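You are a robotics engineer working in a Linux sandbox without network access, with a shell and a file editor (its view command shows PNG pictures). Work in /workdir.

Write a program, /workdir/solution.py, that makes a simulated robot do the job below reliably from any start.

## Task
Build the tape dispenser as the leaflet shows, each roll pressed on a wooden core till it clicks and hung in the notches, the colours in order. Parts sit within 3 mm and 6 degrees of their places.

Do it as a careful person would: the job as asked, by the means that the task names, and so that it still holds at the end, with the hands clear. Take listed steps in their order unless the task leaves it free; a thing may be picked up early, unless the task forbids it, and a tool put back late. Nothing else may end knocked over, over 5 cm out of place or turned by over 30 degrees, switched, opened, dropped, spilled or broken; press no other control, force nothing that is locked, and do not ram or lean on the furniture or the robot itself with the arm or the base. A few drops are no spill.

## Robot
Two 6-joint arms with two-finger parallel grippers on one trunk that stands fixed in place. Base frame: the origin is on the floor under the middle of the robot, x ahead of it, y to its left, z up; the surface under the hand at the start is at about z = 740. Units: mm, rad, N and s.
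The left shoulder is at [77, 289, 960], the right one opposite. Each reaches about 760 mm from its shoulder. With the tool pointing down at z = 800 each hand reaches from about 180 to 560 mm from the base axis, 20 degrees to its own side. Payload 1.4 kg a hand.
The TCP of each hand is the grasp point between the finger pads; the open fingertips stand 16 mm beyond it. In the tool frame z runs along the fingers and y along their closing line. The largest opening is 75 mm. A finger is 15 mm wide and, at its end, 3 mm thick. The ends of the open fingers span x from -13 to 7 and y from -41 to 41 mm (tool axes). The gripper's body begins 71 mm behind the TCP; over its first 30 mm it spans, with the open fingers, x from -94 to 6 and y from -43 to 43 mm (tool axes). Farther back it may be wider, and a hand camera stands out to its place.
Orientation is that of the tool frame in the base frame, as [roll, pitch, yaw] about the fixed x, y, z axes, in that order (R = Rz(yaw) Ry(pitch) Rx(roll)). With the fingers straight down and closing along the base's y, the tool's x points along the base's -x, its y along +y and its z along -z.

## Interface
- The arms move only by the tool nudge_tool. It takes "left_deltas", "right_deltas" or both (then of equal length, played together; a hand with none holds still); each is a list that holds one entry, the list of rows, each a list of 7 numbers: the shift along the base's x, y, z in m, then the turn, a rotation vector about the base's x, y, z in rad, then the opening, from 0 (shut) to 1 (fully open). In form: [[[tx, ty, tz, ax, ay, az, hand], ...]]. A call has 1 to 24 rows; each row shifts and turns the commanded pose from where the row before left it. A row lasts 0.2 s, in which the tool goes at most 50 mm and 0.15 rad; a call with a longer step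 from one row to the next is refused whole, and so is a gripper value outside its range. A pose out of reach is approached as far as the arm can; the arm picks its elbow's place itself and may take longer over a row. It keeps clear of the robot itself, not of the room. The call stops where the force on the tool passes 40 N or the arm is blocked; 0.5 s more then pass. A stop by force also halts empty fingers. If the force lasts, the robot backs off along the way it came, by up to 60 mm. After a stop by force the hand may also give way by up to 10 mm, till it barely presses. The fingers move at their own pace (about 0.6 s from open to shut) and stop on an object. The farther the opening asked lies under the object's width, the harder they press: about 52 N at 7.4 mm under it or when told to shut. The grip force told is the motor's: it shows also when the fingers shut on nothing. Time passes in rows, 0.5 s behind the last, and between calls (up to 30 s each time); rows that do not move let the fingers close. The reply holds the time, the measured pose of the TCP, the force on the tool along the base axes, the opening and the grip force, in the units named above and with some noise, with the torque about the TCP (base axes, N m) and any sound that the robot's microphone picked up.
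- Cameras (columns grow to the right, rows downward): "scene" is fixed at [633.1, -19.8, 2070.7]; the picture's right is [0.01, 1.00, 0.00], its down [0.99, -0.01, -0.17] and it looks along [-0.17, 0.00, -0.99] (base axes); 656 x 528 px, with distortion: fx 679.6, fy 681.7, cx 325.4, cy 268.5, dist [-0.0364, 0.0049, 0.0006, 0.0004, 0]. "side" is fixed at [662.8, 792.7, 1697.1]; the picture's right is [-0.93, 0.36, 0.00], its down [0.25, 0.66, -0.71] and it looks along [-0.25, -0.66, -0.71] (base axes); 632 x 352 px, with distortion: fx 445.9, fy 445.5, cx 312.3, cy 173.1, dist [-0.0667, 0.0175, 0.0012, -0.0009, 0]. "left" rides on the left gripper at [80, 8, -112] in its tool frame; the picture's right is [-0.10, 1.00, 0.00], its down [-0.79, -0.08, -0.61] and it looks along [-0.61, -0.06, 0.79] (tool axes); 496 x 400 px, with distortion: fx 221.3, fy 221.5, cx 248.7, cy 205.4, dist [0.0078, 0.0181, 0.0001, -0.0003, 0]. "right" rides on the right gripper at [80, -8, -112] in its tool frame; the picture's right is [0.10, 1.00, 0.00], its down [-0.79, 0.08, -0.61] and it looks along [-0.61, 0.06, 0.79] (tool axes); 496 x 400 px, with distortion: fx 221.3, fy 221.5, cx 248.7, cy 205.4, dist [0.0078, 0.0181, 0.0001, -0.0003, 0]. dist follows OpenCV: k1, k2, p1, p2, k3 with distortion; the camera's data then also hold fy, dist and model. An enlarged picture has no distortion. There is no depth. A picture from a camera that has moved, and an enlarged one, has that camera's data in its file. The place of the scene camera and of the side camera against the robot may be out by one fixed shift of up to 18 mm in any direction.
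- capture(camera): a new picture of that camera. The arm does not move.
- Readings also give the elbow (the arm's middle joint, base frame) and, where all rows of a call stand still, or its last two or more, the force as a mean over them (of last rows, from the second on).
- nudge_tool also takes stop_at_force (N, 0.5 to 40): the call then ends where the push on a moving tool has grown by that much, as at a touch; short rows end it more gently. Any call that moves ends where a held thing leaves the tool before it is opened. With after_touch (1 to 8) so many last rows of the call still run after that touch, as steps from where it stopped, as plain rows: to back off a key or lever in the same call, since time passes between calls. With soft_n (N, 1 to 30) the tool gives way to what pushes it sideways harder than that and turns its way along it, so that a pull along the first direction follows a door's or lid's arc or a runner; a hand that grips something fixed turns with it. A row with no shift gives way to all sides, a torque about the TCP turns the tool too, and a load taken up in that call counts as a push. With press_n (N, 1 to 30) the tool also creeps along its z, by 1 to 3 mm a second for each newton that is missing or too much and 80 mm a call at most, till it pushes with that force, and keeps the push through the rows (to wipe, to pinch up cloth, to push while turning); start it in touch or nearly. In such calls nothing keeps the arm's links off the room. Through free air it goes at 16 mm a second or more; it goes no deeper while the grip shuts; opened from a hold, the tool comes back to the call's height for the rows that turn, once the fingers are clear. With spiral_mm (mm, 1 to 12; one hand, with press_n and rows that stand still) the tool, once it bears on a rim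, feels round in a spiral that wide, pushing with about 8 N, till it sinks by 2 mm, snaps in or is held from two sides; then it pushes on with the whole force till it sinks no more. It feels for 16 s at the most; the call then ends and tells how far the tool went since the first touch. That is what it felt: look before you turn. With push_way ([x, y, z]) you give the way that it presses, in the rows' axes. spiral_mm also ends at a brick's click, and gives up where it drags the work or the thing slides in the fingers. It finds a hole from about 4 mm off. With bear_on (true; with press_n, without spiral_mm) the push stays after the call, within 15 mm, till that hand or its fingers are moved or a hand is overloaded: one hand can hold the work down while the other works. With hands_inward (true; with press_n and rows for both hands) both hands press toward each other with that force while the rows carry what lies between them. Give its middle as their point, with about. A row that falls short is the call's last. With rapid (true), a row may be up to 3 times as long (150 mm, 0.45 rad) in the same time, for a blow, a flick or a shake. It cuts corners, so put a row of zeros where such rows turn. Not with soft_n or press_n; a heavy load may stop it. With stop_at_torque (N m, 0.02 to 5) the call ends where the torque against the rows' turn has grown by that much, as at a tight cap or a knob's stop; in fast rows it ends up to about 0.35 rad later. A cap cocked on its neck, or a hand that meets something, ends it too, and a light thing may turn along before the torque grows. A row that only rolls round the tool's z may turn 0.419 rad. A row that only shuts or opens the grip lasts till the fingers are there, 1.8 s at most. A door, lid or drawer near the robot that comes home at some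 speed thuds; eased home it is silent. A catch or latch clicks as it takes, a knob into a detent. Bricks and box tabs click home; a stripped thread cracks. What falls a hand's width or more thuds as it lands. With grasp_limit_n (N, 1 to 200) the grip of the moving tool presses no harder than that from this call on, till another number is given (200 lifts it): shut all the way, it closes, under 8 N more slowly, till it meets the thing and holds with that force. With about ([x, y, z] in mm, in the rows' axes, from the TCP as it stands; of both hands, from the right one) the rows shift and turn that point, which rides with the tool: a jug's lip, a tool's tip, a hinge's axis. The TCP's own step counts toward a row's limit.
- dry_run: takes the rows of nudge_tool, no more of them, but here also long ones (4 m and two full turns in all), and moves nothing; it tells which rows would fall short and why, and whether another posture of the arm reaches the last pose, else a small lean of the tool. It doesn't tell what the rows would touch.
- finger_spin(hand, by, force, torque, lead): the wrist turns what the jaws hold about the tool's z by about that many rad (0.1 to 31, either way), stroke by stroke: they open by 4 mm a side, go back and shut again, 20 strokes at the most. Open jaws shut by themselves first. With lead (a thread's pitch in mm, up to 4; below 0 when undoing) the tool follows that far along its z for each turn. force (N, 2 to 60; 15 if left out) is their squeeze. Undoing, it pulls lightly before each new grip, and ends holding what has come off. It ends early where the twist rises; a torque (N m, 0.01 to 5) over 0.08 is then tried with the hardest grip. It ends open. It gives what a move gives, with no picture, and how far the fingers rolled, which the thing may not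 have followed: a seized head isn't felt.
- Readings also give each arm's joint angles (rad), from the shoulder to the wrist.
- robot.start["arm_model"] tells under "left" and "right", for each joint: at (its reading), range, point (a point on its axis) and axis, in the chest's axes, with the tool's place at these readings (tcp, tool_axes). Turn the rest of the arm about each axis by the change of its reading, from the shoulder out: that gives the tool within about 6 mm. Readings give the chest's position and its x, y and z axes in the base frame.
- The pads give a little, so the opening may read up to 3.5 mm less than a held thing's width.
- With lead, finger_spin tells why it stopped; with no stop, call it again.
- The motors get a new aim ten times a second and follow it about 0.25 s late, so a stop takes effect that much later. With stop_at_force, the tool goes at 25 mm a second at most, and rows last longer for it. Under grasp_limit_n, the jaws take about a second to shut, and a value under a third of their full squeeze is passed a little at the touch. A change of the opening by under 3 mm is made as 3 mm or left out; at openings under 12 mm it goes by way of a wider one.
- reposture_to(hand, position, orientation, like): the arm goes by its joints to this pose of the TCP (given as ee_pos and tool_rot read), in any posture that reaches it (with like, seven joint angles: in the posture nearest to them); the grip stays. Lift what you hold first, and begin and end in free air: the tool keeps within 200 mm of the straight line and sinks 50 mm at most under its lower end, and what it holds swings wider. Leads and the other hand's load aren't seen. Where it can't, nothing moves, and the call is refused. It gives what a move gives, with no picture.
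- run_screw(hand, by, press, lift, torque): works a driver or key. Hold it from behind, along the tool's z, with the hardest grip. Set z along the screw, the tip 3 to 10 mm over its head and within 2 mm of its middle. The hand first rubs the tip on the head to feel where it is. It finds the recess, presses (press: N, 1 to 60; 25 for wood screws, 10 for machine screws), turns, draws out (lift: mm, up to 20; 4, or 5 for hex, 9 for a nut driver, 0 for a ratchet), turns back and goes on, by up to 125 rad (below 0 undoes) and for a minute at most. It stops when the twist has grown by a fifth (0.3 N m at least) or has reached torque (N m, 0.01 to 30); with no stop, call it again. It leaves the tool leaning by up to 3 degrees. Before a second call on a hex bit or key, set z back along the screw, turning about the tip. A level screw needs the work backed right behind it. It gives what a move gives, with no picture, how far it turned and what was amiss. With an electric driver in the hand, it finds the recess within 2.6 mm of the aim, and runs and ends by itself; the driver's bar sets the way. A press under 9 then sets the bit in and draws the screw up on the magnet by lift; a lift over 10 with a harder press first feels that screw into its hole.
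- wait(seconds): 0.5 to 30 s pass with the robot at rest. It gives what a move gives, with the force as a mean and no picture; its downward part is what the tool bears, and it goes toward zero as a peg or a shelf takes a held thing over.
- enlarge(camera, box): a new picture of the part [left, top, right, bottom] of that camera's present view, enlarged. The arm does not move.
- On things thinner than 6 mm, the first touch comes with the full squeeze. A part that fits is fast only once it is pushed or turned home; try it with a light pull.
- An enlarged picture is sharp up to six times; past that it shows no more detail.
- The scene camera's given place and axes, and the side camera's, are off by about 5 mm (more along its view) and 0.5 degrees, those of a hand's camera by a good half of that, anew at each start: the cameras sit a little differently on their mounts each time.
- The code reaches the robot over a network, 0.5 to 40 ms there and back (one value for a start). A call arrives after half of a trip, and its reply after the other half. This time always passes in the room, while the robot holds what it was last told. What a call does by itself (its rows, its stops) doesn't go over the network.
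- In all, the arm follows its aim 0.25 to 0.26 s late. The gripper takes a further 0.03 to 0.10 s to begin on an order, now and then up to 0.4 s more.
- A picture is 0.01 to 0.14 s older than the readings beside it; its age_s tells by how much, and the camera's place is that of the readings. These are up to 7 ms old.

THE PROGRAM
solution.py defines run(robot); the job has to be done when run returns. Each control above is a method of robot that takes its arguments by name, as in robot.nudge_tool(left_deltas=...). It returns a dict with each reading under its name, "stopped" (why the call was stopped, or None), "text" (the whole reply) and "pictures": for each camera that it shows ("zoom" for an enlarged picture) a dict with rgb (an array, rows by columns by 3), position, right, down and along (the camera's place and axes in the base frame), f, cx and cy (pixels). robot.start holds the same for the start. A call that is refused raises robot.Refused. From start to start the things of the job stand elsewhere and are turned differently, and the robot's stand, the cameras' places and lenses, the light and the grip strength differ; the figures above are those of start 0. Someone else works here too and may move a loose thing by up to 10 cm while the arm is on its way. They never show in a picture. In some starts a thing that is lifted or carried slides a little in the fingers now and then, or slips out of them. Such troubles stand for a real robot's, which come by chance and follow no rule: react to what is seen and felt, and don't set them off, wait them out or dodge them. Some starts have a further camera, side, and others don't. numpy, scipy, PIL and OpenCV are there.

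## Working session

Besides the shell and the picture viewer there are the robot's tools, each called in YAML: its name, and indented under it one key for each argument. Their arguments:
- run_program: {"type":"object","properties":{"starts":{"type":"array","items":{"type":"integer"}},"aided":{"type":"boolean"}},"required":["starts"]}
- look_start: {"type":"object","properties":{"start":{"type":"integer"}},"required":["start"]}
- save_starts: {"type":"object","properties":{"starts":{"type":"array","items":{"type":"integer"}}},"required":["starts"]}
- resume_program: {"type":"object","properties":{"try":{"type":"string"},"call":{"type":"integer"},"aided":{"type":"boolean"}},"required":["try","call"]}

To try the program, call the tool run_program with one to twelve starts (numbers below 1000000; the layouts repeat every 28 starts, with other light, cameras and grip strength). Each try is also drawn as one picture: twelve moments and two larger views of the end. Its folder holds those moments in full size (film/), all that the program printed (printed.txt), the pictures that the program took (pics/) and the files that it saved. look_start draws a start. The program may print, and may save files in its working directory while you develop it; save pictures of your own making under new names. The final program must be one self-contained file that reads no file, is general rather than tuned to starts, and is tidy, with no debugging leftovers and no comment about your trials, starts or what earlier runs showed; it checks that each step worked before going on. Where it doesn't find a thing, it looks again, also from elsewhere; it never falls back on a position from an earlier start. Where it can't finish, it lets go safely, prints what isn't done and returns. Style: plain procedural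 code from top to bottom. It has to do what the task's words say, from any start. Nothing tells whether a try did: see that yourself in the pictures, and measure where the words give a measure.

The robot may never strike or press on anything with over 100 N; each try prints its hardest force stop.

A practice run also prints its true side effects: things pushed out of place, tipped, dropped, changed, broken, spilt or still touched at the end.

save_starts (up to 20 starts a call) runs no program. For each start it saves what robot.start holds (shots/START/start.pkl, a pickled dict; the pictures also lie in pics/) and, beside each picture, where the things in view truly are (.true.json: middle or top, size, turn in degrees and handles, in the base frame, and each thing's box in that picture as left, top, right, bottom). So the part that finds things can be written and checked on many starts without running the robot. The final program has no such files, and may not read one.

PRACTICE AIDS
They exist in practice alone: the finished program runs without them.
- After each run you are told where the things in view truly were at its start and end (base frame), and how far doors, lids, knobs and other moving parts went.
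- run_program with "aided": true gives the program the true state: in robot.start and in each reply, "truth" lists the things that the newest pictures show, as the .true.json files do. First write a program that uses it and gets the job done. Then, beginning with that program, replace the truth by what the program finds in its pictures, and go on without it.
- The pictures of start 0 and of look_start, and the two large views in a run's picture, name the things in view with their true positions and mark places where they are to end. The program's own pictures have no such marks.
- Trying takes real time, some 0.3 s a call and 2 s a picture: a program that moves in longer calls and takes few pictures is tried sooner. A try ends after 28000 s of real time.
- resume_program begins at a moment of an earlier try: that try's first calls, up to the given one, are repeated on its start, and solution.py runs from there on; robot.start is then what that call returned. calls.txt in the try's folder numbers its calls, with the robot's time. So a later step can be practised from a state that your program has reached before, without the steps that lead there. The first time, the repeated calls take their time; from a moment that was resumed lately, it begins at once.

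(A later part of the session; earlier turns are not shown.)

```bash
cd /workdir && wc -l src/*.py dev/hook.py && cat mk.sh
```

```text
   151 src/a_math.py
   186 src/b_camera.py
   241 src/c_shapes.py
   165 src/c_sight.py
   423 src/d_arm.py
   186 src/e_find.py
   167 src/f_plan.py
   246 src/g_hands.py
   153 src/h_job.py
   114 dev/hook.py
  2032 total
#!/bin/bash
cd /workdir; cat src/*.py "$@" > solution.py; python -m py_compile solution.py
```

```bash
cd /workdir && cat src/c_shapes.py src/f_plan.py
```

```text
# ---------------------------------------------------------------- shapes of the parts

# How the colour changes on crossing an edge into a part, as weights of red, green and blue.
BRIGHT, DARK, WARM, RED, PALE = (0.4, 0.4, 0.2), (-0.5, -0.4, -0.1), (1.2, 0, -1.2), (1, -1, 0), (0.15, 0.15, 0.7)
BROWN, ANY = (0.5, -0.8, -0.6), (0, 0, 0)
TAPES = {'red': RED, 'yellow': (0.8, 0.4, -1), 'green': (-0.3, 2, -1.5), 'blue': (-0.2, -0.8, 1.2)}
SLOTS, RACK_SLOTS = 29.0 * np.arange(-2, 3), 36.0 * np.arange(-2, 3)
HOLES = [(x, y) for x in (-38.0, 38.0) for y in (-36.0, 36.0)]
FLOOR, SLOT_FLOOR, BASE_TOP, JIG_TOP, FULL_OPENING = 6.0, 8.0, 16.0, 12.0, 75.0
RAIL_SLOT, RAIL_SEAT, NOTCH, NOTCH_SEAT = -33.0, 27.0, 12.2, 37.6
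CORE_PIN, CORE_MIDDLE, ROLL_SEAT = 5.0, 14.0, 6.5
CHEEK_PROFILE = [[(-42, 2), (-40.5, 0), (-35, 0), (-35, 39.5), (-36.2, 42), (-42, 42)],
                 [(-35, 0), (-31, 0), (-31, 34), (-35, 34)],
                 [(-31, 0), (-21, 0), (-21, 30), (-24, 42), (-29.8, 42), (-31, 39.5)],
                 [(-21, 0), (-16, 0), (-16, 30), (-21, 30)],
                 [(-16, 0), (7.7, 0), (7.7, 49.5), (5.3, 53), (-3, 51.5), (-8, 47.6), (-16, 30)],
                 [(7.7, 0), (16.7, 0), (16.7, 33.8), (7.7, 33.8)],
                 [(16.7, 0), (40.5, 0), (42, 2), (42, 40), (36, 49), (25, 53), (19.1, 53), (16.7, 49.5)]]


def block(xs, ys, zs):
    return np.array(list(itertools.product(xs, ys, zs)), float)


def ring(radius, z, x=0.0, y=0.0, sides=24):
    angles = np.arange(sides) * 2 * np.pi / sides
    return np.c_[x + radius * np.cos(angles), y + radius * np.sin(angles), np.full(sides, z)]


def drum(radius, low, high, sides=32):
    return np.r_[ring(radius, low, sides=sides), ring(radius, high, sides=sides)]


def rectangle(half_x, front, back, z, x=0.0):
    return np.array([(x - half_x, front, z), (x + half_x, front, z), (x + half_x, back, z), (x - half_x, back, z)])


def stroke(start, end, inward, faces, tone, spacing):
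    """Samples of a straight edge: place, direction, the way into the part, the normals of its two faces, tone."""
    length = np.linalg.norm(end - start)
    count = int(length / spacing) + 1
    places = start + np.outer((np.arange(count) + 0.5) / count, end - start)
    return np.c_[places, np.tile(np.r_[(end - start) / length, inward, *faces, tone], (count, 1))]


def rim(corners, tone, spacing=3.0):
    """Samples of the edge of a flat face whose corners run anticlockwise."""
    normal = np.cross(corners[1] - corners[0], corners[2] - corners[1])
    normal = normal / np.linalg.norm(normal)
    return np.concatenate([stroke(a, b, np.cross(normal, b - a), (normal, -normal), tone, spacing)
                           for a, b in zip(corners, np.roll(corners, -1, axis=0))])


def circle(radius, z, tone, x=0.0, y=0.0):
    sides = 12 + 4 * int(radius / 2.5)
    return rim(ring(radius / np.cos(np.pi / sides), z, x, y, sides), tone, 99)


def outline(piece, tone, spacing=3.0):
    """Samples of all edges of a convex piece; each counts where it is seen as part of the silhouette."""
    hull, rows = ConvexHull(piece), []
    for face, neighbours in enumerate(hull.neighbors):
        for corner, other in enumerate(neighbours):
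            normals = hull.equations[[face, other], :3]
            if other > face and normals[0] @ normals[1] < 0.9999:
                ends = piece[np.delete(hull.simplices[face], corner)]
                rows.append(stroke(*ends, -normals.sum(0), normals, tone, spacing))
    return np.concatenate(rows)


def make_shape(pieces, edges=(), **spots):
    """A union of convex pieces, with the edges that show in pictures and level spots of a known colour."""
    planes = [np.unique(ConvexHull(piece).equations.round(5), axis=0) for piece in pieces]
    corners = np.concatenate(pieces)
    middle = (corners.min(0) + corners.max(0)) / 2
    shape = SimpleNamespace(planes=np.concatenate(planes), first=np.cumsum([0] + [len(p) for p in planes[:-1]]),
                            pieces=pieces, corners=corners, middle=middle, spots=spots, edges=None,
                            radius=np.linalg.norm(corners - middle, axis=1).max())
    if len(edges):
        rows, solid = np.concatenate(edges), new_thing('', shape, np.eye(4))
        place, first, second = rows[:, :3], rows[:, 9:12], rows[:, 12:15]
        exposed = [distance(solid, place + 0.6 * a - 0.3 * b) > 0 for a, b in ((first, second), (second, first))]
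        shape.edges = rows[exposed[0] & (exposed[1] | ((first * second).sum(1) < -0.99))]
        shape.skin = shape.edges[np.unique(np.round(shape.edges[:, :3] / 7), axis=0, return_index=True)[1], :3]
    return shape


def new_thing(name, shape, where, on=None):
    return SimpleNamespace(name=name, shape=shape, pose=where, on=on, lost=False)


def distance(thing, points):
    """A lower bound of each point's distance from the thing; below 0 inside it."""
    planes = thing.shape.planes
    heights = apply(inverse(thing.pose), points) @ planes[:, :3].T + planes[:, 3]
    return np.maximum.reduceat(heights, thing.shape.first, axis=1).min(1)


def hides(thing, points, eye):
    """Which of the points the thing hides from the eye."""
    planes, local = thing.shape.planes, inverse(thing.pose)
    here = apply(local, points) @ planes[:, :3].T + planes[:, 3] + 0.35
    rate = planes[:, :3] @ apply(local, eye) + planes[:, 3] + 0.35 - here
    crossing = -here / np.where(np.abs(rate) < 1e-9, 1e-9, rate)
    enter = np.maximum.reduceat(np.where(rate < 0, crossing, 0), thing.shape.first, axis=1)
    leave = np.minimum.reduceat(np.where(rate < 0, 1, crossing), thing.shape.first, axis=1)
    return (np.maximum(enter, 0) < np.minimum(leave, 1)).any(1)


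def base_shape():
    edges = [rim(rectangle(6.3, -42.5, 42.5, BASE_TOP, x), DARK, 4) for x in SLOTS]
    edges = np.concatenate(edges + [rim(rectangle(75, -42.5, 50.5, BASE_TOP), BRIGHT, 4)])
    stripe = rim(rectangle(75, -50.5, -42.5, BASE_TOP), RED, 4)
    return make_shape([block((-75, 75), (-50.5, 50.5), (0, BASE_TOP))], [edges[edges[:, 1] > -42.4], stripe],
                      red=block(np.arange(-68, 69, 8), [-46.5], [BASE_TOP]),
                      wood=block((-70, -43.5, -14.5, 14.5, 43.5, 70), (-30, 0, 30, 45), [BASE_TOP]))


def jig_shape():
    edges = [rim(rectangle(62, -60, 60, JIG_TOP), BRIGHT, 5)] + [circle(4.7, JIG_TOP, DARK, *hole) for hole in HOLES]
    return make_shape([block((-62, 62), (-60, 60), (0, JIG_TOP))], edges,
                      wood=block(np.arange(-56, 57, 14), np.arange(-54, 55, 18), [JIG_TOP]),
                      mat=rim(rectangle(70, -68, 68, JIG_TOP), ANY, 12)[:, :3])


def cheek_pieces(x=0.0, z=0.0):
    return [np.array([(x + side, u, z + v) for side in (-5, 5) for u, v in piece], float) for piece in CHEEK_PROFILE]


def cheek_shape():
    tops = [rim(rectangle(4.99, front, front + 5.8, 42), BRIGHT, 2) for front in (-42, -29.8)]
    return make_shape(cheek_pieces(), [outline(piece, BROWN, 2.5) for piece in cheek_pieces()] + tops)


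def rack_shape(loaded):
    """The rack, with or without the five cheeks that stand in it."""
    tray = block((-84.7, 84.7), (-49.6, 49.6), (0, JIG_TOP))
    cheeks = [piece for x in RACK_SLOTS for piece in cheek_pieces(x, FLOOR)] if loaded else []
    edges = [rim(rectangle(84.7, -49.6, 49.6, JIG_TOP), BRIGHT, 4), outline(tray, WARM, 5)]
    return make_shape([tray] + cheeks, edges + [outline(piece, BROWN, 8) for piece in cheeks],
                      timber=block(np.arange(-78, 79, 12), np.arange(-42, 43, 12), [JIG_TOP]),
                      mat=rim(rectangle(97, -60, 60, JIG_TOP), ANY, 12)[:, :3])


def holder_shape(loaded):
    """The rail's holder, with or without the rail."""
    tray, rail = block((-79, 79), (-11.9, 11.9), (0, JIG_TOP)), [block((-71, 71), (-1.5, 1.5), (FLOOR, FLOOR + 22))]
    return make_shape([tray] + rail * loaded, [rim(rectangle(79, -11.9, 11.9, JIG_TOP), BRIGHT), outline(tray, WARM, 5)],
                      timber=block(np.arange(-72, 73, 12), (-8, 8), [JIG_TOP]),
                      mat=np.r_[block(np.r_[-70:-20:12, 70:20:-12], (-26, 26), [JIG_TOP]), block((-90, 90), (-8, 8), [JIG_TOP])])


def rail_shape():
    """The rail: a bar with the teeth of its comb below it."""
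    ends = np.r_[-71, np.c_[SLOTS - 5.3, SLOTS + 5.3].ravel(), 71].reshape(-1, 2)
    pieces = [block((-71, 71), (-1.5, 1.5), (7, 22))] + [block(xs, (-1.5, 1.5), (0, 7)) for xs in ends]
    return make_shape(pieces, [outline(piece, ANY, 2.5) for piece in pieces])


def core_pieces():
    body = np.r_[drum(15.3, ROLL_SEAT, 21.7), ring(14, 23, sides=32)]
    return [drum(3.75, 0, 28, 12), drum(17.5, CORE_PIN, ROLL_SEAT), body]


def core_shape():
    _, flange, body = core_pieces()
    return make_shape(core_pieces(), [outline(flange, WARM, 4), outline(body, WARM, 3), circle(3.4, 28, PALE)],
                      core=np.r_[ring(7, 20, sides=8), ring(12, 20, sides=12)])


def roll_shape(colour, z=0.0, core=()):
    """A roll whose lower face lies at z, on the given pieces of a core or by itself."""
    tape = drum(24, z, z + 15, 40)
    edges = [outline(tape, TAPES[colour], 4), circle(17, z + 15, PALE), circle(15.7, z + 15, DARK)]
    return make_shape([tape, *core], edges + [outline(piece, ANY, 4) for piece in core[1:2]],
                      **{colour: ring(20.7, z + 15, sides=16)})


def leaflet_shape():
    front = np.array([(-210, 0, 0), (210, 0, 0), (210, 146, 263), (-210, 146, 263)], float)
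    return make_shape([np.r_[front, block((-210, 210), (0.1, 190), (0, 1))]], [rim(front, PALE, 8)])


def finger_section(z):
    """How far a finger reaches along the tool's -x at that z, and how thick it is there."""
    levels = (-70, -63, -60, -50, -40, -20, 0, 16)
    return (np.interp(z, levels, (-100, -100, -92, -68, -55, -35, -18, -5)),
            np.interp(z, levels, (23, 23, 23, 20, 16, 8, 5.5, 3)))


def finger_shape(sign):
    def slab(levels):
        return np.concatenate([block((finger_section(z)[0], 6), (0, sign * finger_section(z)[1]), [z]) for z in levels])
    return make_shape([slab((16, 0, -20)), slab((-20, -40)), slab((-40, -70))])


def jaws_shape():
    """Both fingers, wide open, as the hand's camera sees them: their near edges lean a little toward it."""
    lean = shift(4.2, 0, 15.7) @ pose(ry(-0.08)) @ shift(-6, 0, -16)
    fingers = [[apply(lean, piece + (0, sign * FULL_OPENING / 2, 0)) for piece in FINGERS[sign].pieces] for sign in FINGERS]
    return make_shape([*fingers[0], *fingers[1], apply(lean, PALM.pieces[0])],
                      [outline(piece, DARK, 2) for pieces in fingers for piece in pieces[:2]])


def finger_balls():
    """Balls (x, y, z, radius) on the skin of one finger, y counted from its inner face."""
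    balls = []
    for z in (16, 12, 8, 4, 0, -5, -10, -15, -21, -28, -36, -44, -52, -60, -68):
        reach, thickness = finger_section(z)
        for x in np.linspace(reach, 6, int((6 - reach) / (4 + 0.14 * (16 - z))) + 2):
            balls += [(x, y, z, 0.04 * (16 - z)) for y in (0, thickness)]
    return np.array(balls)


def body_balls():
    """Balls (x, y, z, radius) that cover the gripper's body, its motors and the hand's camera."""
    balls = [(*point, 8) for point in block(np.linspace(-91, 3, 7), np.linspace(-40, 40, 6), (-75, -96))]
    balls += [(-44, 0, z, 37) for z in (-115, -140, -166, -185)] + [(-88, 0, -111, 22)]
    balls += [(x, 0, -133, 14) for x in (0, 20, 40, 60)]
    return np.array(balls + [(94, 0, -131, 27), (84, 0, -117, 14)], float)


BASE, JIG, CHEEK, RAIL, CORE, LEAFLET = (build() for build in (base_shape, jig_shape, cheek_shape, rail_shape,
                                                               core_shape, leaflet_shape))
RACK, FULL_RACK, HOLDER, FULL_HOLDER = rack_shape(False), rack_shape(True), holder_shape(False), holder_shape(True)
ROLLS = {colour: roll_shape(colour) for colour in TAPES}
SPOOLS = {colour: roll_shape(colour, ROLL_SEAT, core_pieces()) for colour in TAPES}
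FINGERS = {sign: finger_shape(sign) for sign in (-1, 1)}
PALM = make_shape([block((-100, 6), (-43, 43), (-100, -66)), block((-100, -11), (-33, 33), (-215, -100))])
EYE_MOUNT = make_shape([block((-11, 112), (-22, 22), (-150, -108))])
LIMB = make_shape([drum(45, -45, 300, 10)])
TRUNK = make_shape([block((-75, 165), (-430, 430), (800, 875)), drum(30, 800, 1800, 8)]
                   + [drum(50, 800, 1000, 8) + (60, y, 0) for y in (-300, 300)])
JAWS, FINGER_BALLS, BODY_BALLS = jaws_shape(), finger_balls(), body_balls()


def hand_solids(tool, opening):
    fingers = [new_thing('finger', FINGERS[sign], tool @ shift(y=sign * opening / 2)) for sign in FINGERS]
    return fingers + [new_thing('palm', PALM, tool)]


# ---------------------------------------------------------------- choosing hands and grips

HOVER, FINGERTIP = 50.0, 16.0
TILTS = np.radians(np.r_[-40:40:10, 40:61:5])
SPINS = [flat(0, 0, angle) for angle in np.radians(np.arange(0, 360, 10))]


def new_grip(axes, point, width, cost, spare=14.0, beyond=FINGERTIP):
    """The tool's pose in a part's frame: the point lies that far beyond the TCP, the fingers open by spare."""
    return SimpleNamespace(tool=pose(axes, np.array(point) - beyond * axes[:, 2]), width=width, cost=cost,
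                           opening=width + spare, release=width + min(spare, 10))


def cheek_grips():
    """By its faces from above, or, when it lies flat, by its edges."""
    grips = [new_grip(pointing(way * np.pi / 2, tilt), (0, u, v), 10, cost + 0.5 * (tilt - 0.2) ** 2, beyond=0)
             for u, v, cost in ((0, 40, 0), (-25, 32, 0.4), (26, 40, 0.4)) for way in (1, -1) for tilt in TILTS]
    return grips + [new_grip(ry(side * np.pi / 2) @ pointing(way * np.pi / 2, tilt), (side * (6 * abs(tilt) - 3), u, v / 2), v, 3 + tilt ** 2)
                    for u, v in ((-33, 42), (22, 53)) for side in (1, -1) for way in (1, -1) for tilt in TILTS[1:8:2]]


def rail_grips():
    """By its top edge between two cheeks, or, when it lies flat, by its edges."""
    grips = [new_grip(pointing(yaw, tilt), (x, 0, v), 3, (x / 60) ** 2 + 0.1 * (v - 12) + tilt ** 2)
             for x in SLOTS[:4] + 14.5 for v in (12, 15) for yaw in (0, np.pi) for tilt in TILTS]
    return grips + [new_grip(rx(side * np.pi / 2) @ pointing(yaw, 0), (x, side * 0.9, 11), 22, 3)
                    for x in SLOTS[:4] + 14.5 for side in (1, -1) for yaw in (0, np.pi)]


def core_grips():
    """By its body, from above the flange, or from any side when it has fallen."""
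    grips = [new_grip(pointing(0, tilt), (0, 0, 9.5 + 6 * abs(np.sin(tilt))), 30.6, 0.5 * tilt ** 2, 20) for tilt in TILTS]
    return grips + [new_grip(pointing(0, tilt), (0, 0, 15), 30.6, 2, 20, 9) for tilt in np.radians((-110, -90, -70, 75, 90))]


def rim_grips(low):
    """By the rim of a roll whose lower face lies at low."""
    return [new_grip(pointing(0, tilt), (0, 0, low + 3 + 6 * abs(np.sin(tilt))), 48, tilt ** 2, 18) for tilt in TILTS]


def face_grips(middle, width, clear, cost):
    """By the two faces of something round, with the fingertips that far from its axis."""
    return [new_grip(rx(side * np.pi / 2) @ pointing(0), (0, -side * clear, middle), width, cost, 16) for side in (1, -1)]


def base_grips():
    """By two ribs, with the fingertips in the slots beside them."""
    return [new_grip(pointing(way * np.pi / 2, tilt), (0, y, 9 + 4 * abs(tilt)), 45.4, (y / 30) ** 2 + tilt ** 2, 8.6)
            for y in (-20, 0, 20) for way in (1, -1) for tilt in TILTS[1:9]]


def add_grips():
    """Gives each shape its grips and the turns under which it looks the same."""
    over = shift(z=7.5) @ pose(rx(np.pi)) @ shift(z=-7.5)
    for shapes, grips, turns in (([BASE], base_grips(), [np.eye(4)]), ([CHEEK], cheek_grips(), [np.eye(4)]),
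                                 ([RAIL], rail_grips(), [np.eye(4)]), ([CORE], core_grips(), SPINS),
                                 (ROLLS.values(), rim_grips(0) + face_grips(7.5, 15, 12, 3), SPINS + [over @ spin for spin in SPINS]),
                                 (SPOOLS.values(), rim_grips(ROLL_SEAT) + face_grips(CORE_MIDDLE, 18, 8.5, 0), SPINS)):
        for shape in shapes:
            shape.grips, shape.turns = grips, turns


def new_goal(seat, where, entry, cost=0.0):
    """A pose in the frame of a seat; on its way down a part first meets the seat entry above that pose."""
    return SimpleNamespace(seat=seat, pose=where, entry=entry, cost=cost)


def upward(tool):
    """The way up along which the open fingers slide off a part."""
    way = np.array([0, 0, 1.0]) - tool[2, 1] * tool[:3, 1] - 0.01 * tool[:3, 2]
    return way / np.linalg.norm(way)


def strain(arm, links):
    return 8 * max(0.35 - leeway(arm, links), 0) ** 2 + 0.03 * links[5] ** 2


def best_pose(arm, options, opening, things, bound=np.inf, strict=True):
    """Of (cost, tool pose, tag) the cheapest that the arm reaches with room to spare, as (cost, tag)."""
    reached, best = [], (np.inf, None)
    for cost, tool, tag in options:
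        links = links_for(arm, tool, 0.05 * strict) if cost < bound and tool[2, 2] < 0.2 else None
        if links is not None:
            reached.append((cost + strain(arm, links), links, tool, tag))
    for cost, links, tool, tag in sorted(reached, key=lambda option: option[0]):
        if cost >= min(bound, best[0]):
            break
        above = links_for(arm, shift(*HOVER * upward(tool)) @ tool, 0.05 * strict - 0.03)
        room = -9 if above is None else clearance(arm, links, opening, things) + 2 * (not strict)
        if room > 0.4 and clearance(arm, above, opening, things) > 2 * strict:
            best = min(best, (cost + 0.5 * max(1 - room / 6, 0) ** 2, tag), key=lambda option: option[0])
    return best


def plan_grasp(arm, thing, grip, bound=np.inf):
    """The cost of taking a resting thing with that grip, and the turn of the thing's frame that goes with it."""
    options = [(0, thing.pose @ spin @ grip.tool, spin) for spin in thing.shape.turns]
    return best_pose(arm, options, grip.opening, job.things, bound)


def plan_placing(arm, thing, grip, goals, bound=np.inf, strict=True):
    """The cost of bringing a thing held with that grip to the best of the goals, and that goal."""
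    options = [(goal.cost, goal.seat.pose @ goal.pose @ spin @ grip.tool, new_goal(goal.seat, goal.pose @ spin, goal.entry))
               for goal in goals for spin in thing.shape.turns]
    return best_pose(arm, options, grip.release, others(thing), bound, strict)


def plan_pick(thing, goals):
    """The best (cost, arm, grip, turn) for taking a thing; with goals, such that the same grip brings it there."""
    best = (np.inf, None, None, None)
    for grip, arm in itertools.product(sorted(thing.shape.grips, key=lambda grip: grip.cost), job.arms):
        cost, spin = plan_grasp(arm, thing, grip, best[0] - grip.cost)
        if spin is not None and goals:
            cost += plan_placing(arm, thing, grip, goals, best[0] - grip.cost - cost)[0]
        if cost + grip.cost < best[0]:
            best = cost + grip.cost, arm, grip, spin
    return best


def hands_apart(first, second):
    """The least gap between two hands on one part, each given as (tool pose, opening), while either draws back."""
    least = np.inf
    for (tool, opening), (other, other_opening) in ((first, second), (second, first)):
        balls = hand_balls(opening)
        solids = hand_solids(other, other_opening) + [new_thing('camera', EYE_MOUNT, other)]
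        for back in (0, 15, 35):
            points = apply(tool @ shift(z=-back), balls[:, :3])
            least = min(least, *((distance(solid, points) - balls[:, 3]).min() for solid in solids))
    return least


def second_grips(giver, goals):
    """Grips with which the other hand can take a held thing, the most useful first, each with its turn."""
    thing, taker, found = giver.held, partner(giver), []
    first = (inverse(giver.in_hand), giver.grip.release)
    costs = [[grip.cost + plan_placing(arm, thing, grip, goals)[0] for grip in thing.shape.grips] for arm in (taker, giver)]
    last = thing.shape.grips[int(np.argmin(costs[1]))]
    for grip, cost in zip(thing.shape.grips, costs[0]):
        if np.isinf(cost) and np.isinf(min(costs[0])) and np.isfinite(min(costs[1])):
            room = max(hands_apart((grip.tool, grip.release), (spin @ last.tool, last.opening)) for spin in thing.shape.turns[::4])
            cost = grip.cost + 10 / room if room > 3 else np.inf
        for spin in thing.shape.turns[::2] * bool(np.isfinite(cost)):
            room = hands_apart(first, (spin @ grip.tool, grip.opening))
            if room > 2:
                found.append((cost + 10 / min(room, 15), grip, spin))
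    return [option[1:] for option in sorted(found, key=lambda option: option[0])]


def plan_meeting(giver, taker_tool, opening):
    """The best (cost, giver's links, taker's links) for a hand-over low above the mat; taker_tool is in the giver's."""
    taker, rng, reached = partner(giver), np.random.default_rng(0), []
    turns = Rotation.random(5000, random_state=0).as_matrix()
    for axes in turns[(turns[:, 2, 2] < 0.1) & ((turns @ taker_tool[:3, 2])[:, 2] < 0.1)]:
        tool = pose(axes, rng.uniform((200, 20, 90), (560, 150, 200)))
        pair = [links_for(giver, tool, 0.15)]
        if pair[0] is not None:
            pair += [links_for(taker, tool @ taker_tool, 0.15), links_for(giver, tool @ shift(z=-HOVER), 0.1),
                     links_for(taker, tool @ taker_tool @ shift(z=-HOVER), 0.1)]
        if all(links is not None for links in pair):
            over_base = np.linalg.norm(tool[:2, 3] - job.base.pose[:2, 3]) < 110
            reached.append((strain(giver, pair[0]) + strain(taker, pair[1]) + tool[2, 3] / 200 + over_base, pair))
    things = others(giver.held)
    for cost, pair in sorted(reached, key=lambda option: option[0]):
        if min(clearance(arm, links, FULL_OPENING, things) for arm, links in zip((giver, taker) * 2, pair)) > 25 \
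                and clearance(taker, pair[1], opening, arm_solids(giver, pair[0])[3:]) > 15:
            return cost, pair[0], pair[3]
    return np.inf, None, None
```

```bash
cd /workdir && cat src/h_job.py
```

```text
# ---------------------------------------------------------------- the job

EASY = 9.0


def confirm(arm, thing, seat):
    """Looks whether a part that was let go sits where it should."""
    picture = look_at(arm, thing, seat)
    track(arm, seat, picture)
    wanted = thing.pose
    track(arm, thing, picture)
    middle = shift(*thing.shape.middle)
    x = gap(thing.pose @ middle, wanted @ middle)
    if np.linalg.norm(x[:3]) > 2.8 or np.linalg.norm(x[3:]) > 0.09:
        raise Trouble(f'the {thing.name} does not sit in the {seat.name}')


def frame_parts():
    """The cheeks and the rail, in the order of building, each with its goal in the base."""
    cheeks = [(cheek, new_goal(job.base, shift(slot, 0, SLOT_FLOOR), BASE_TOP - SLOT_FLOOR)) for cheek, slot in zip(job.cheeks, SLOTS)]
    return cheeks[::-1] + [(job.rail, new_goal(job.base, shift(0, RAIL_SLOT, SLOT_FLOOR + RAIL_SEAT), 42 - RAIL_SEAT))]


def hung(x, height, side, aside=0.0):
    """The pose in the base's frame of a roll with its axis that high in the notches; side says where its flange is."""
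    return shift(x, NOTCH, SLOT_FLOOR + height) @ pose(ry(side * np.pi / 2)) @ shift(z=aside - CORE_MIDDLE)


def hanging_goals(x):
    return [new_goal(job.base, hung(x, height, side, 0.65), 76 - height, 0.1 * (height - 46))
            for height in (46, 48, 50, 52) for side in (1, -1)]


def effort(where):
    """How awkward the building would be with the base at that pose; infinite if the hands cannot do it."""
    kept, total = [(thing, thing.pose) for thing in job.things], 0.0
    job.base.pose, spool = where, new_thing('roll', SPOOLS['red'], np.eye(4))
    for part, goal in frame_parts():
        total += plan_pick(part, [goal])[0] if np.isfinite(total) else 0
        part.pose = where @ goal.pose
    for x in (SLOTS[0] + 14.5, SLOTS[-1] - 14.5):
        total += min(plan_placing(arm, spool, grip, hanging_goals(x))[0] for arm in job.arms for grip in spool.shape.grips[-2:])
    for thing, old in kept:
        thing.pose = old
    return total


def place_base():
    """Turns the base to face the robot, and shifts it as little as need be, if the hands cannot build it where it lies."""
    base = job.base
    if not holder_of(base) and effort(base.pose) < EASY:
        return
    footprint, options = block(np.linspace(-75, 75, 21), np.linspace(-50.5, 50.5, 15), [8]), []
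    for x, y, yaw in itertools.product(range(200, 440, 15), range(45, 190, 15), np.radians(np.arange(-45, 46, 15))):
        room = min(distance(thing, apply(flat(x, y, yaw), footprint)).min() for thing in others(base))
        if room > 6:
            options.append((np.hypot(x - 313, y - 140) / 60 + abs(yaw) + 20 / min(room, 25), flat(x, y, yaw)))
    goals = [new_goal(job.mat, where, 0, cost + effort(where)) for cost, where in sorted(options, key=lambda option: option[0])[:12]]
    set_down(*fetch(base, goals))
    arm = min(job.arms, key=lambda arm: np.linalg.norm(tool_now(arm)[:3, 3] - base.pose[:3, 3]))
    track(arm, base, look_at(arm, base))


def fit_part(part, goal):
    """Sets a cheek into its slot, or the rail into the cheeks."""
    arm, goal = fetch(part, [goal])
    seat_in(arm, goal, (0.6, 0.8, 0.011))
    let_go(arm, job.base, goal.pose)
    confirm(arm, part, job.base)


def hole_of(core):
    """The jig's hole in which a core stands, or None."""
    place = apply(inverse(job.jig.pose), core.pose[:3, 3])
    return next((hole for hole in HOLES if np.linalg.norm(place - (*hole, JIG_TOP - CORE_PIN)) < 3), None)


def roll_goal(hole):
    return new_goal(job.jig, shift(*hole, JIG_TOP - CORE_PIN + ROLL_SEAT), 16.5)


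def stand_core(roll):
    """Sees to it that a core stands in the jig, in a hole to which the roll can be brought. Returns that core."""
    standing = [core for core in job.cores if hole_of(core)]
    if standing:
        return min(standing, key=lambda core: plan_pick(roll, [roll_goal(hole_of(core))])[0])
    goals = [new_goal(job.jig, shift(*hole, JIG_TOP - CORE_PIN), CORE_PIN, min(plan_pick(roll, [roll_goal(hole)])[0], 5))
             for hole in HOLES if min(distance(core, apply(job.jig.pose, ring(22, 22, *hole))).min() for core in job.cores) > 4]
    core = min(job.cores, key=lambda core: plan_pick(core, goals)[0] if not holder_of(core) else 0)
    arm, goal = fetch(core, goals)
    seat_in(arm, goal, (0.6, 0.6, 1))
    let_go(arm, job.jig, goal.pose)
    confirm(arm, core, job.jig)
    return core


def press_roll(roll, colour):
    core = stand_core(roll)
    arm, goal = fetch(roll, [roll_goal(apply(inverse(job.jig.pose), core.pose[:3, 3])[:2])])
    seat_in(arm, goal, (0.8, 0.8, 1), 5)
    for force in (15, 25, 32, 40, 46):
        if 'snap' in arm.heard or 'click' in arm.heard:
            break
        bear_down(arm, goal, force)
    set_opening(arm, 0)
    job.things, job.cores = others(core), [other for other in job.cores if other is not core]
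    roll.shape, arm.in_hand = SPOOLS[colour], arm.in_hand @ shift(z=-ROLL_SEAT)
    arm.grip = SimpleNamespace(**{**vars(arm.grip), 'tool': shift(z=ROLL_SEAT) @ arm.grip.tool})
    draw_back(arm, (0, 0, HOVER))
    check_hold(arm, look_at(arm, roll), True)


def hang_roll(roll, x):
    arm, goal = fetch(roll, hanging_goals(x))
    seat_in(arm, goal, (0.6, 1.2, 0.02), 0)
    let_go(arm, job.base, hung(x, NOTCH_SEAT, np.sign(goal.pose[0, 2])))
    confirm(arm, roll, job.base)


def persist(step, *arguments):
    """Does a step; after a mishap, what is lost is looked for and the step is begun again."""
    for attempt in range(4):
        try:
            lost = [thing for thing in job.things if thing.lost]
            if lost:
                search(lost, look_from_above())
                for thing in lost:
                    thing.lost = False
            return step(*arguments)
        except Trouble as trouble:
            print('mishap:', trouble)
    raise Trouble('gave up')


def build():
    persist(place_base)
    for part, goal in frame_parts():
        persist(fit_part, part, goal)
    for roll, colour, x in zip(job.rolls, TAPES, SLOTS + 14.5):
        persist(press_roll, roll, colour)
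        persist(hang_roll, roll, x)
    for arm in job.arms:
        park(arm)


def run(robot):
    job.robot = robot
    add_grips()
    try:
        find_everything(robot.start)
        build()
    except Trouble as trouble:
        print('not done:', trouble)
```

```bash
cd /workdir && cat src/g_hands.py
```

```text
# ---------------------------------------------------------------- taking, handing over and setting down

# How far, and by what angles, a pose may be off: the camera's without the grid, a held part's in the tool's axes.
UNGUIDED = np.array([1.5, 1.5, 1.5, 0.006, 0.006, 0.006])
IN_FINGERS = np.array([1.3, 0.15, 1.6, 0.002, 0.016, 0.002])
SLID = np.array([6.0, 0.15, 6.0, 0.002, 0.15, 0.002])


def look_at(arm, *things, loaded=False):
    return sight(arm, np.concatenate([apply(thing.pose, thing.shape.corners) for thing in things]), loaded)


def play_of(thing):
    """How far a resting thing may be from where it was last seen, along and about its own level axes."""
    if thing is job.jig:
        return ON_TABLE * 0.7
    if thing.on is not None and thing.name in ('cheek', 'rail'):
        return np.array([1.2, 1.0, 0.2, 0.003, 0.01, 0.012])
    if abs(thing.pose[2, :3]).max() < 0.99:
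        return np.array([2.5, 2.5, 0.8, 0.05, 0.05, 0.001])
    return ON_TABLE * (2.5, 2.5, 2, 2, 2, 2.5 if len(thing.shape.turns) == 1 else 0.01)


def track(arm, thing, picture):
    """Fits a resting thing to a picture of the arm's camera; without the grid it also serves as the landmark."""
    frame = flat(*apply(thing.pose, thing.shape.middle)[:2], yaw_of(thing.pose), thing.pose[2, 3])
    shake = UNGUIDED * (not picture.support)
    for scale, needed in ((1, 0.45), (5, 0.58)):
        play = play_of(thing) * (scale, scale, 1, 1, 1, scale)
        found = fit(thing, [picture], np.hypot(play, shake), frame)
        if found.score > needed:
            where = frame @ twist(np.eye(4), found.x * play ** 2 / (play ** 2 + shake ** 2)) @ inverse(frame) @ thing.pose
            picture.pose = where @ inverse(found.pose) @ picture.pose
            take_bearing(arm, picture)
            return move_thing(thing, where)
    thing.lost = True
    raise Trouble(f'the {thing.name} is not where it was')


def pinched(arm):
    """The held thing's pose in the tool's frame, squared up between the fingers."""
    off = arm.in_hand @ arm.grip.tool
    return pose(ry(np.arctan2(off[0, 2], off[2, 2])), off[:3, 3] * (1, 0, 1)) @ inverse(arm.grip.tool)


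def check_grip(arm):
    if abs(arm.width - arm.grip.width + 1) > 1.2 + 0.06 * arm.grip.width:
        thing, arm.held, arm.held.lost = arm.held, None, True
        raise Trouble(f'the {thing.name} is not in the {arm.name} hand')


def check_hold(arm, picture, fresh=False):
    """Makes sure that the thing is still in the hand; measures how it sits there if it is fresh or has slid."""
    check_grip(arm)
    arm.held.pose = picture.tool @ pinched(arm)
    kept, slid = (fit(arm.held, [picture], doubt, picture.tool) for doubt in (IN_FINGERS, SLID))
    if slid.score > kept.score + (0.02 if fresh else 0.08):
        arm.held.pose = slid.pose
    elif fresh:
        arm.held.pose = kept.pose
    arm.in_hand = inverse(picture.tool) @ arm.held.pose


def close_on(arm, thing, grip):
    before = tool_now(arm)
    set_opening(arm, 0)
    arm.held, arm.grip, arm.in_hand, thing.on = thing, grip, inverse(before) @ thing.pose, None
    arm.in_hand = pinched(arm)
    check_grip(arm)


def draw_back(arm, way):
    """Moves the tool along a straight line, as far of it as the arm reaches."""
    for share in (1, 0.7, 0.4):
        goal = shift(*share * np.asarray(way)) @ tool_now(arm)
        if links_for(arm, goal, -0.02) is not None:
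            return glide(arm, goal, 8)


def pick(arm, thing, grip, spin):
    """Takes up a resting thing."""
    def above(height):
        tool = thing.pose @ grip.tool
        return shift(*height * upward(tool)) @ tool

    thing.pose = thing.pose @ spin
    park(partner(arm))
    set_opening(arm, grip.opening)
    travel(arm, links_for(arm, above(HOVER)))
    planned = thing.pose
    track(arm, thing, look_at(arm, thing))
    if np.linalg.norm(gap(thing.pose, planned)[:3]) > 6:
        raise Trouble(f'the {thing.name} has moved')
    glide(arm, above(32))
    track(arm, thing, look_at(arm, thing))
    settle(arm, above(26), (0, 0, FINGERTIP), (2.5, 1.2, 9))
    glide(arm, above(0), 6)
    try:
        settle(arm, above(0), (0, 0, FINGERTIP), (1.4, 1.0, 1.4))
        if np.linalg.norm(gap(tool_now(arm), above(0))[:3]) > 4.5:
            raise Trouble(f'the fingers do not get round the {thing.name}')
        close_on(arm, thing, grip)
    except Trouble:
        set_opening(arm, grip.opening)
        draw_back(arm, HOVER * upward(tool_now(arm)))
        raise
    draw_back(arm, (0, 0, HOVER))
    check_hold(arm, look_at(arm, thing), True)


def hand_over(giver, goals):
    """Passes the held thing to the other hand, in a grip that suits the goals."""
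    thing, taker = giver.held, partner(giver)
    for grip, spin in second_grips(giver, goals)[:12]:
        cost, giver_links, taker_links = plan_meeting(giver, giver.in_hand @ spin @ grip.tool, grip.opening)
        if np.isfinite(cost):
            break
    else:
        raise Trouble(f'the {thing.name} cannot be handed over')
    giver.in_hand = giver.in_hand @ spin
    giver.grip = SimpleNamespace(**{**vars(giver.grip), 'tool': inverse(spin) @ giver.grip.tool})
    park(taker)
    travel(giver, giver_links)
    check_hold(giver, sight(giver))
    set_opening(taker, grip.opening)
    travel(taker, taker_links)
    for back in (28, 14, 0):
        thing.pose = tool_now(giver) @ giver.in_hand
        picture = look_at(taker, thing)
        found = fit(thing, [picture], (1.5, 1.5, 1.5, 0.015, 0.015, 0.015), thing.pose @ shift(*thing.shape.middle))
        if found.score < 0.4:
            draw_back(taker, -HOVER * tool_now(taker)[:3, 2])
            raise Trouble(f'the {taker.name} hand does not see the {thing.name}')
        thing.pose = found.pose
        glide(taker, thing.pose @ grip.tool @ shift(z=-back), 6)
    settle(taker, thing.pose @ grip.tool, (0, 0, FINGERTIP), (1.2, 0.8, 1.2))
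    try:
        close_on(taker, thing, grip)
    except Trouble:
        thing.lost = False
        set_opening(taker, grip.opening)
        draw_back(taker, -HOVER * tool_now(taker)[:3, 2])
        raise
    giver.held = None
    set_opening(giver, giver.grip.opening)
    draw_back(giver, -HOVER * tool_now(giver)[:3, 2])
    park(giver)
    check_hold(taker, look_at(taker, thing), True)


def holder_of(thing):
    return next((arm for arm in job.arms if arm.held is thing), None)


def fetch(thing, goals):
    """Gets the thing into a hand that can bring it to one of the goals. Returns that arm and that goal."""
    for _ in range(5):
        arm = holder_of(thing)
        if arm:
            actual = SimpleNamespace(tool=inverse(pinched(arm)), release=arm.grip.release)
            goal = plan_placing(arm, thing, actual, goals, strict=False)[1]
            if goal:
                return arm, goal
            hand_over(arm, goals)
        else:
            plan = plan_pick(thing, goals)
            plan = plan if plan[1] else plan_pick(thing, [])
            if not plan[1]:
                raise Trouble(f'no hand can take the {thing.name}')
            pick(plan[1], thing, *plan[2:])
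    raise Trouble(f'no grip on the {thing.name} will do')


def tool_for(arm, goal, height):
    return shift(z=height) @ goal.seat.pose @ goal.pose @ inverse(arm.in_hand)


def offset(arm, goal):
    """How far the held thing's middle is from the goal, and how it is turned, in the seat's axes."""
    middle = shift(*arm.held.shape.middle)
    return gap(inverse(goal.seat.pose) @ tool_now(arm) @ arm.in_hand @ middle, goal.pose @ middle)


def line_up(arm, goal, tolerance):
    """Brings the held thing just over its seat, within the tolerance along x and y and about z."""
    links = links_for(arm, tool_for(arm, goal, max(HOVER, goal.entry + 20)), -0.02)
    park(partner(arm))
    travel(arm, links if links is not None else links_for(arm, tool_for(arm, goal, goal.entry + 20), -0.1))

    def miss():
        return np.abs(offset(arm, goal)[[0, 1, 5]] / tolerance).max()

    for look in range(8):
        picture = look_at(arm, arm.held, goal.seat)
        check_hold(arm, picture)
        track(arm, goal.seat, picture)
        if look > 1 and miss() < 1 + 0.1 * (look - 2):
            return
        for attempt in range(4 if look else 0):
            if offset(arm, goal)[2] < goal.entry + 5:
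                glide(arm, tool_for(arm, goal, goal.entry + 9))
            glide(arm, tool_for(arm, goal, goal.entry + 2.5))
            if miss() < 0.9:
                break
        if not look:
            glide(arm, tool_for(arm, goal, goal.entry + 12))


def bear_down(arm, goal, force, height=0.0):
    """Leads the held thing down to a height over its goal and presses on it. Returns how high it then is."""
    path = straight_path(arm, tool_for(arm, goal, height), 2.5)
    tool, joints, axes = arm_chain(arm, path[-1])
    torque = jacobian(joints, axes, apply(tool @ arm.in_hand, arm.held.shape.middle))[2] * -force / 1000
    follow(arm, path + path[-1:] * 6, False, np.outer(np.r_[np.zeros(len(path)), 0.25, 0.5, 0.75, 1, 1, 1], torque))
    return offset(arm, goal)[2]


def seat_in(arm, goal, tolerance, force=3.0):
    """Sets the held thing into its seat; where it catches, it is lifted and tried a little to the side."""
    for aside in ((0, 0), (0, 0), (1, 0), (-1, 0), (0, 1), (0, -1)):
        trial = new_goal(goal.seat, shift(*np.multiply(aside, tolerance[:2]) * 2) @ goal.pose, goal.entry)
        line_up(arm, trial, tolerance)
        if bear_down(arm, trial, force) < max(2.0, goal.entry / 3):
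            return
        draw_back(arm, (0, 0, goal.entry + 15 - offset(arm, goal)[2]))
    raise Trouble(f'the {arm.held.name} does not go into the {goal.seat.name}')


def let_go(arm, seat, where):
    """Releases the held thing, which comes to rest at that pose in the seat's frame, and lifts the hand."""
    thing, arm.held = arm.held, None
    set_opening(arm, arm.grip.release)
    thing.pose, thing.on = seat.pose @ where, seat
    draw_back(arm, HOVER * upward(tool_now(arm)))


def set_down(arm, goal):
    """Puts the held thing on the mat."""
    park(partner(arm))
    travel(arm, links_for(arm, tool_for(arm, goal, HOVER), -0.03))
    check_hold(arm, look_at(arm, arm.held))
    glide(arm, tool_for(arm, goal, 6))
    bear_down(arm, goal, 2)
    let_go(arm, job.mat, level(arm.held.pose))
```

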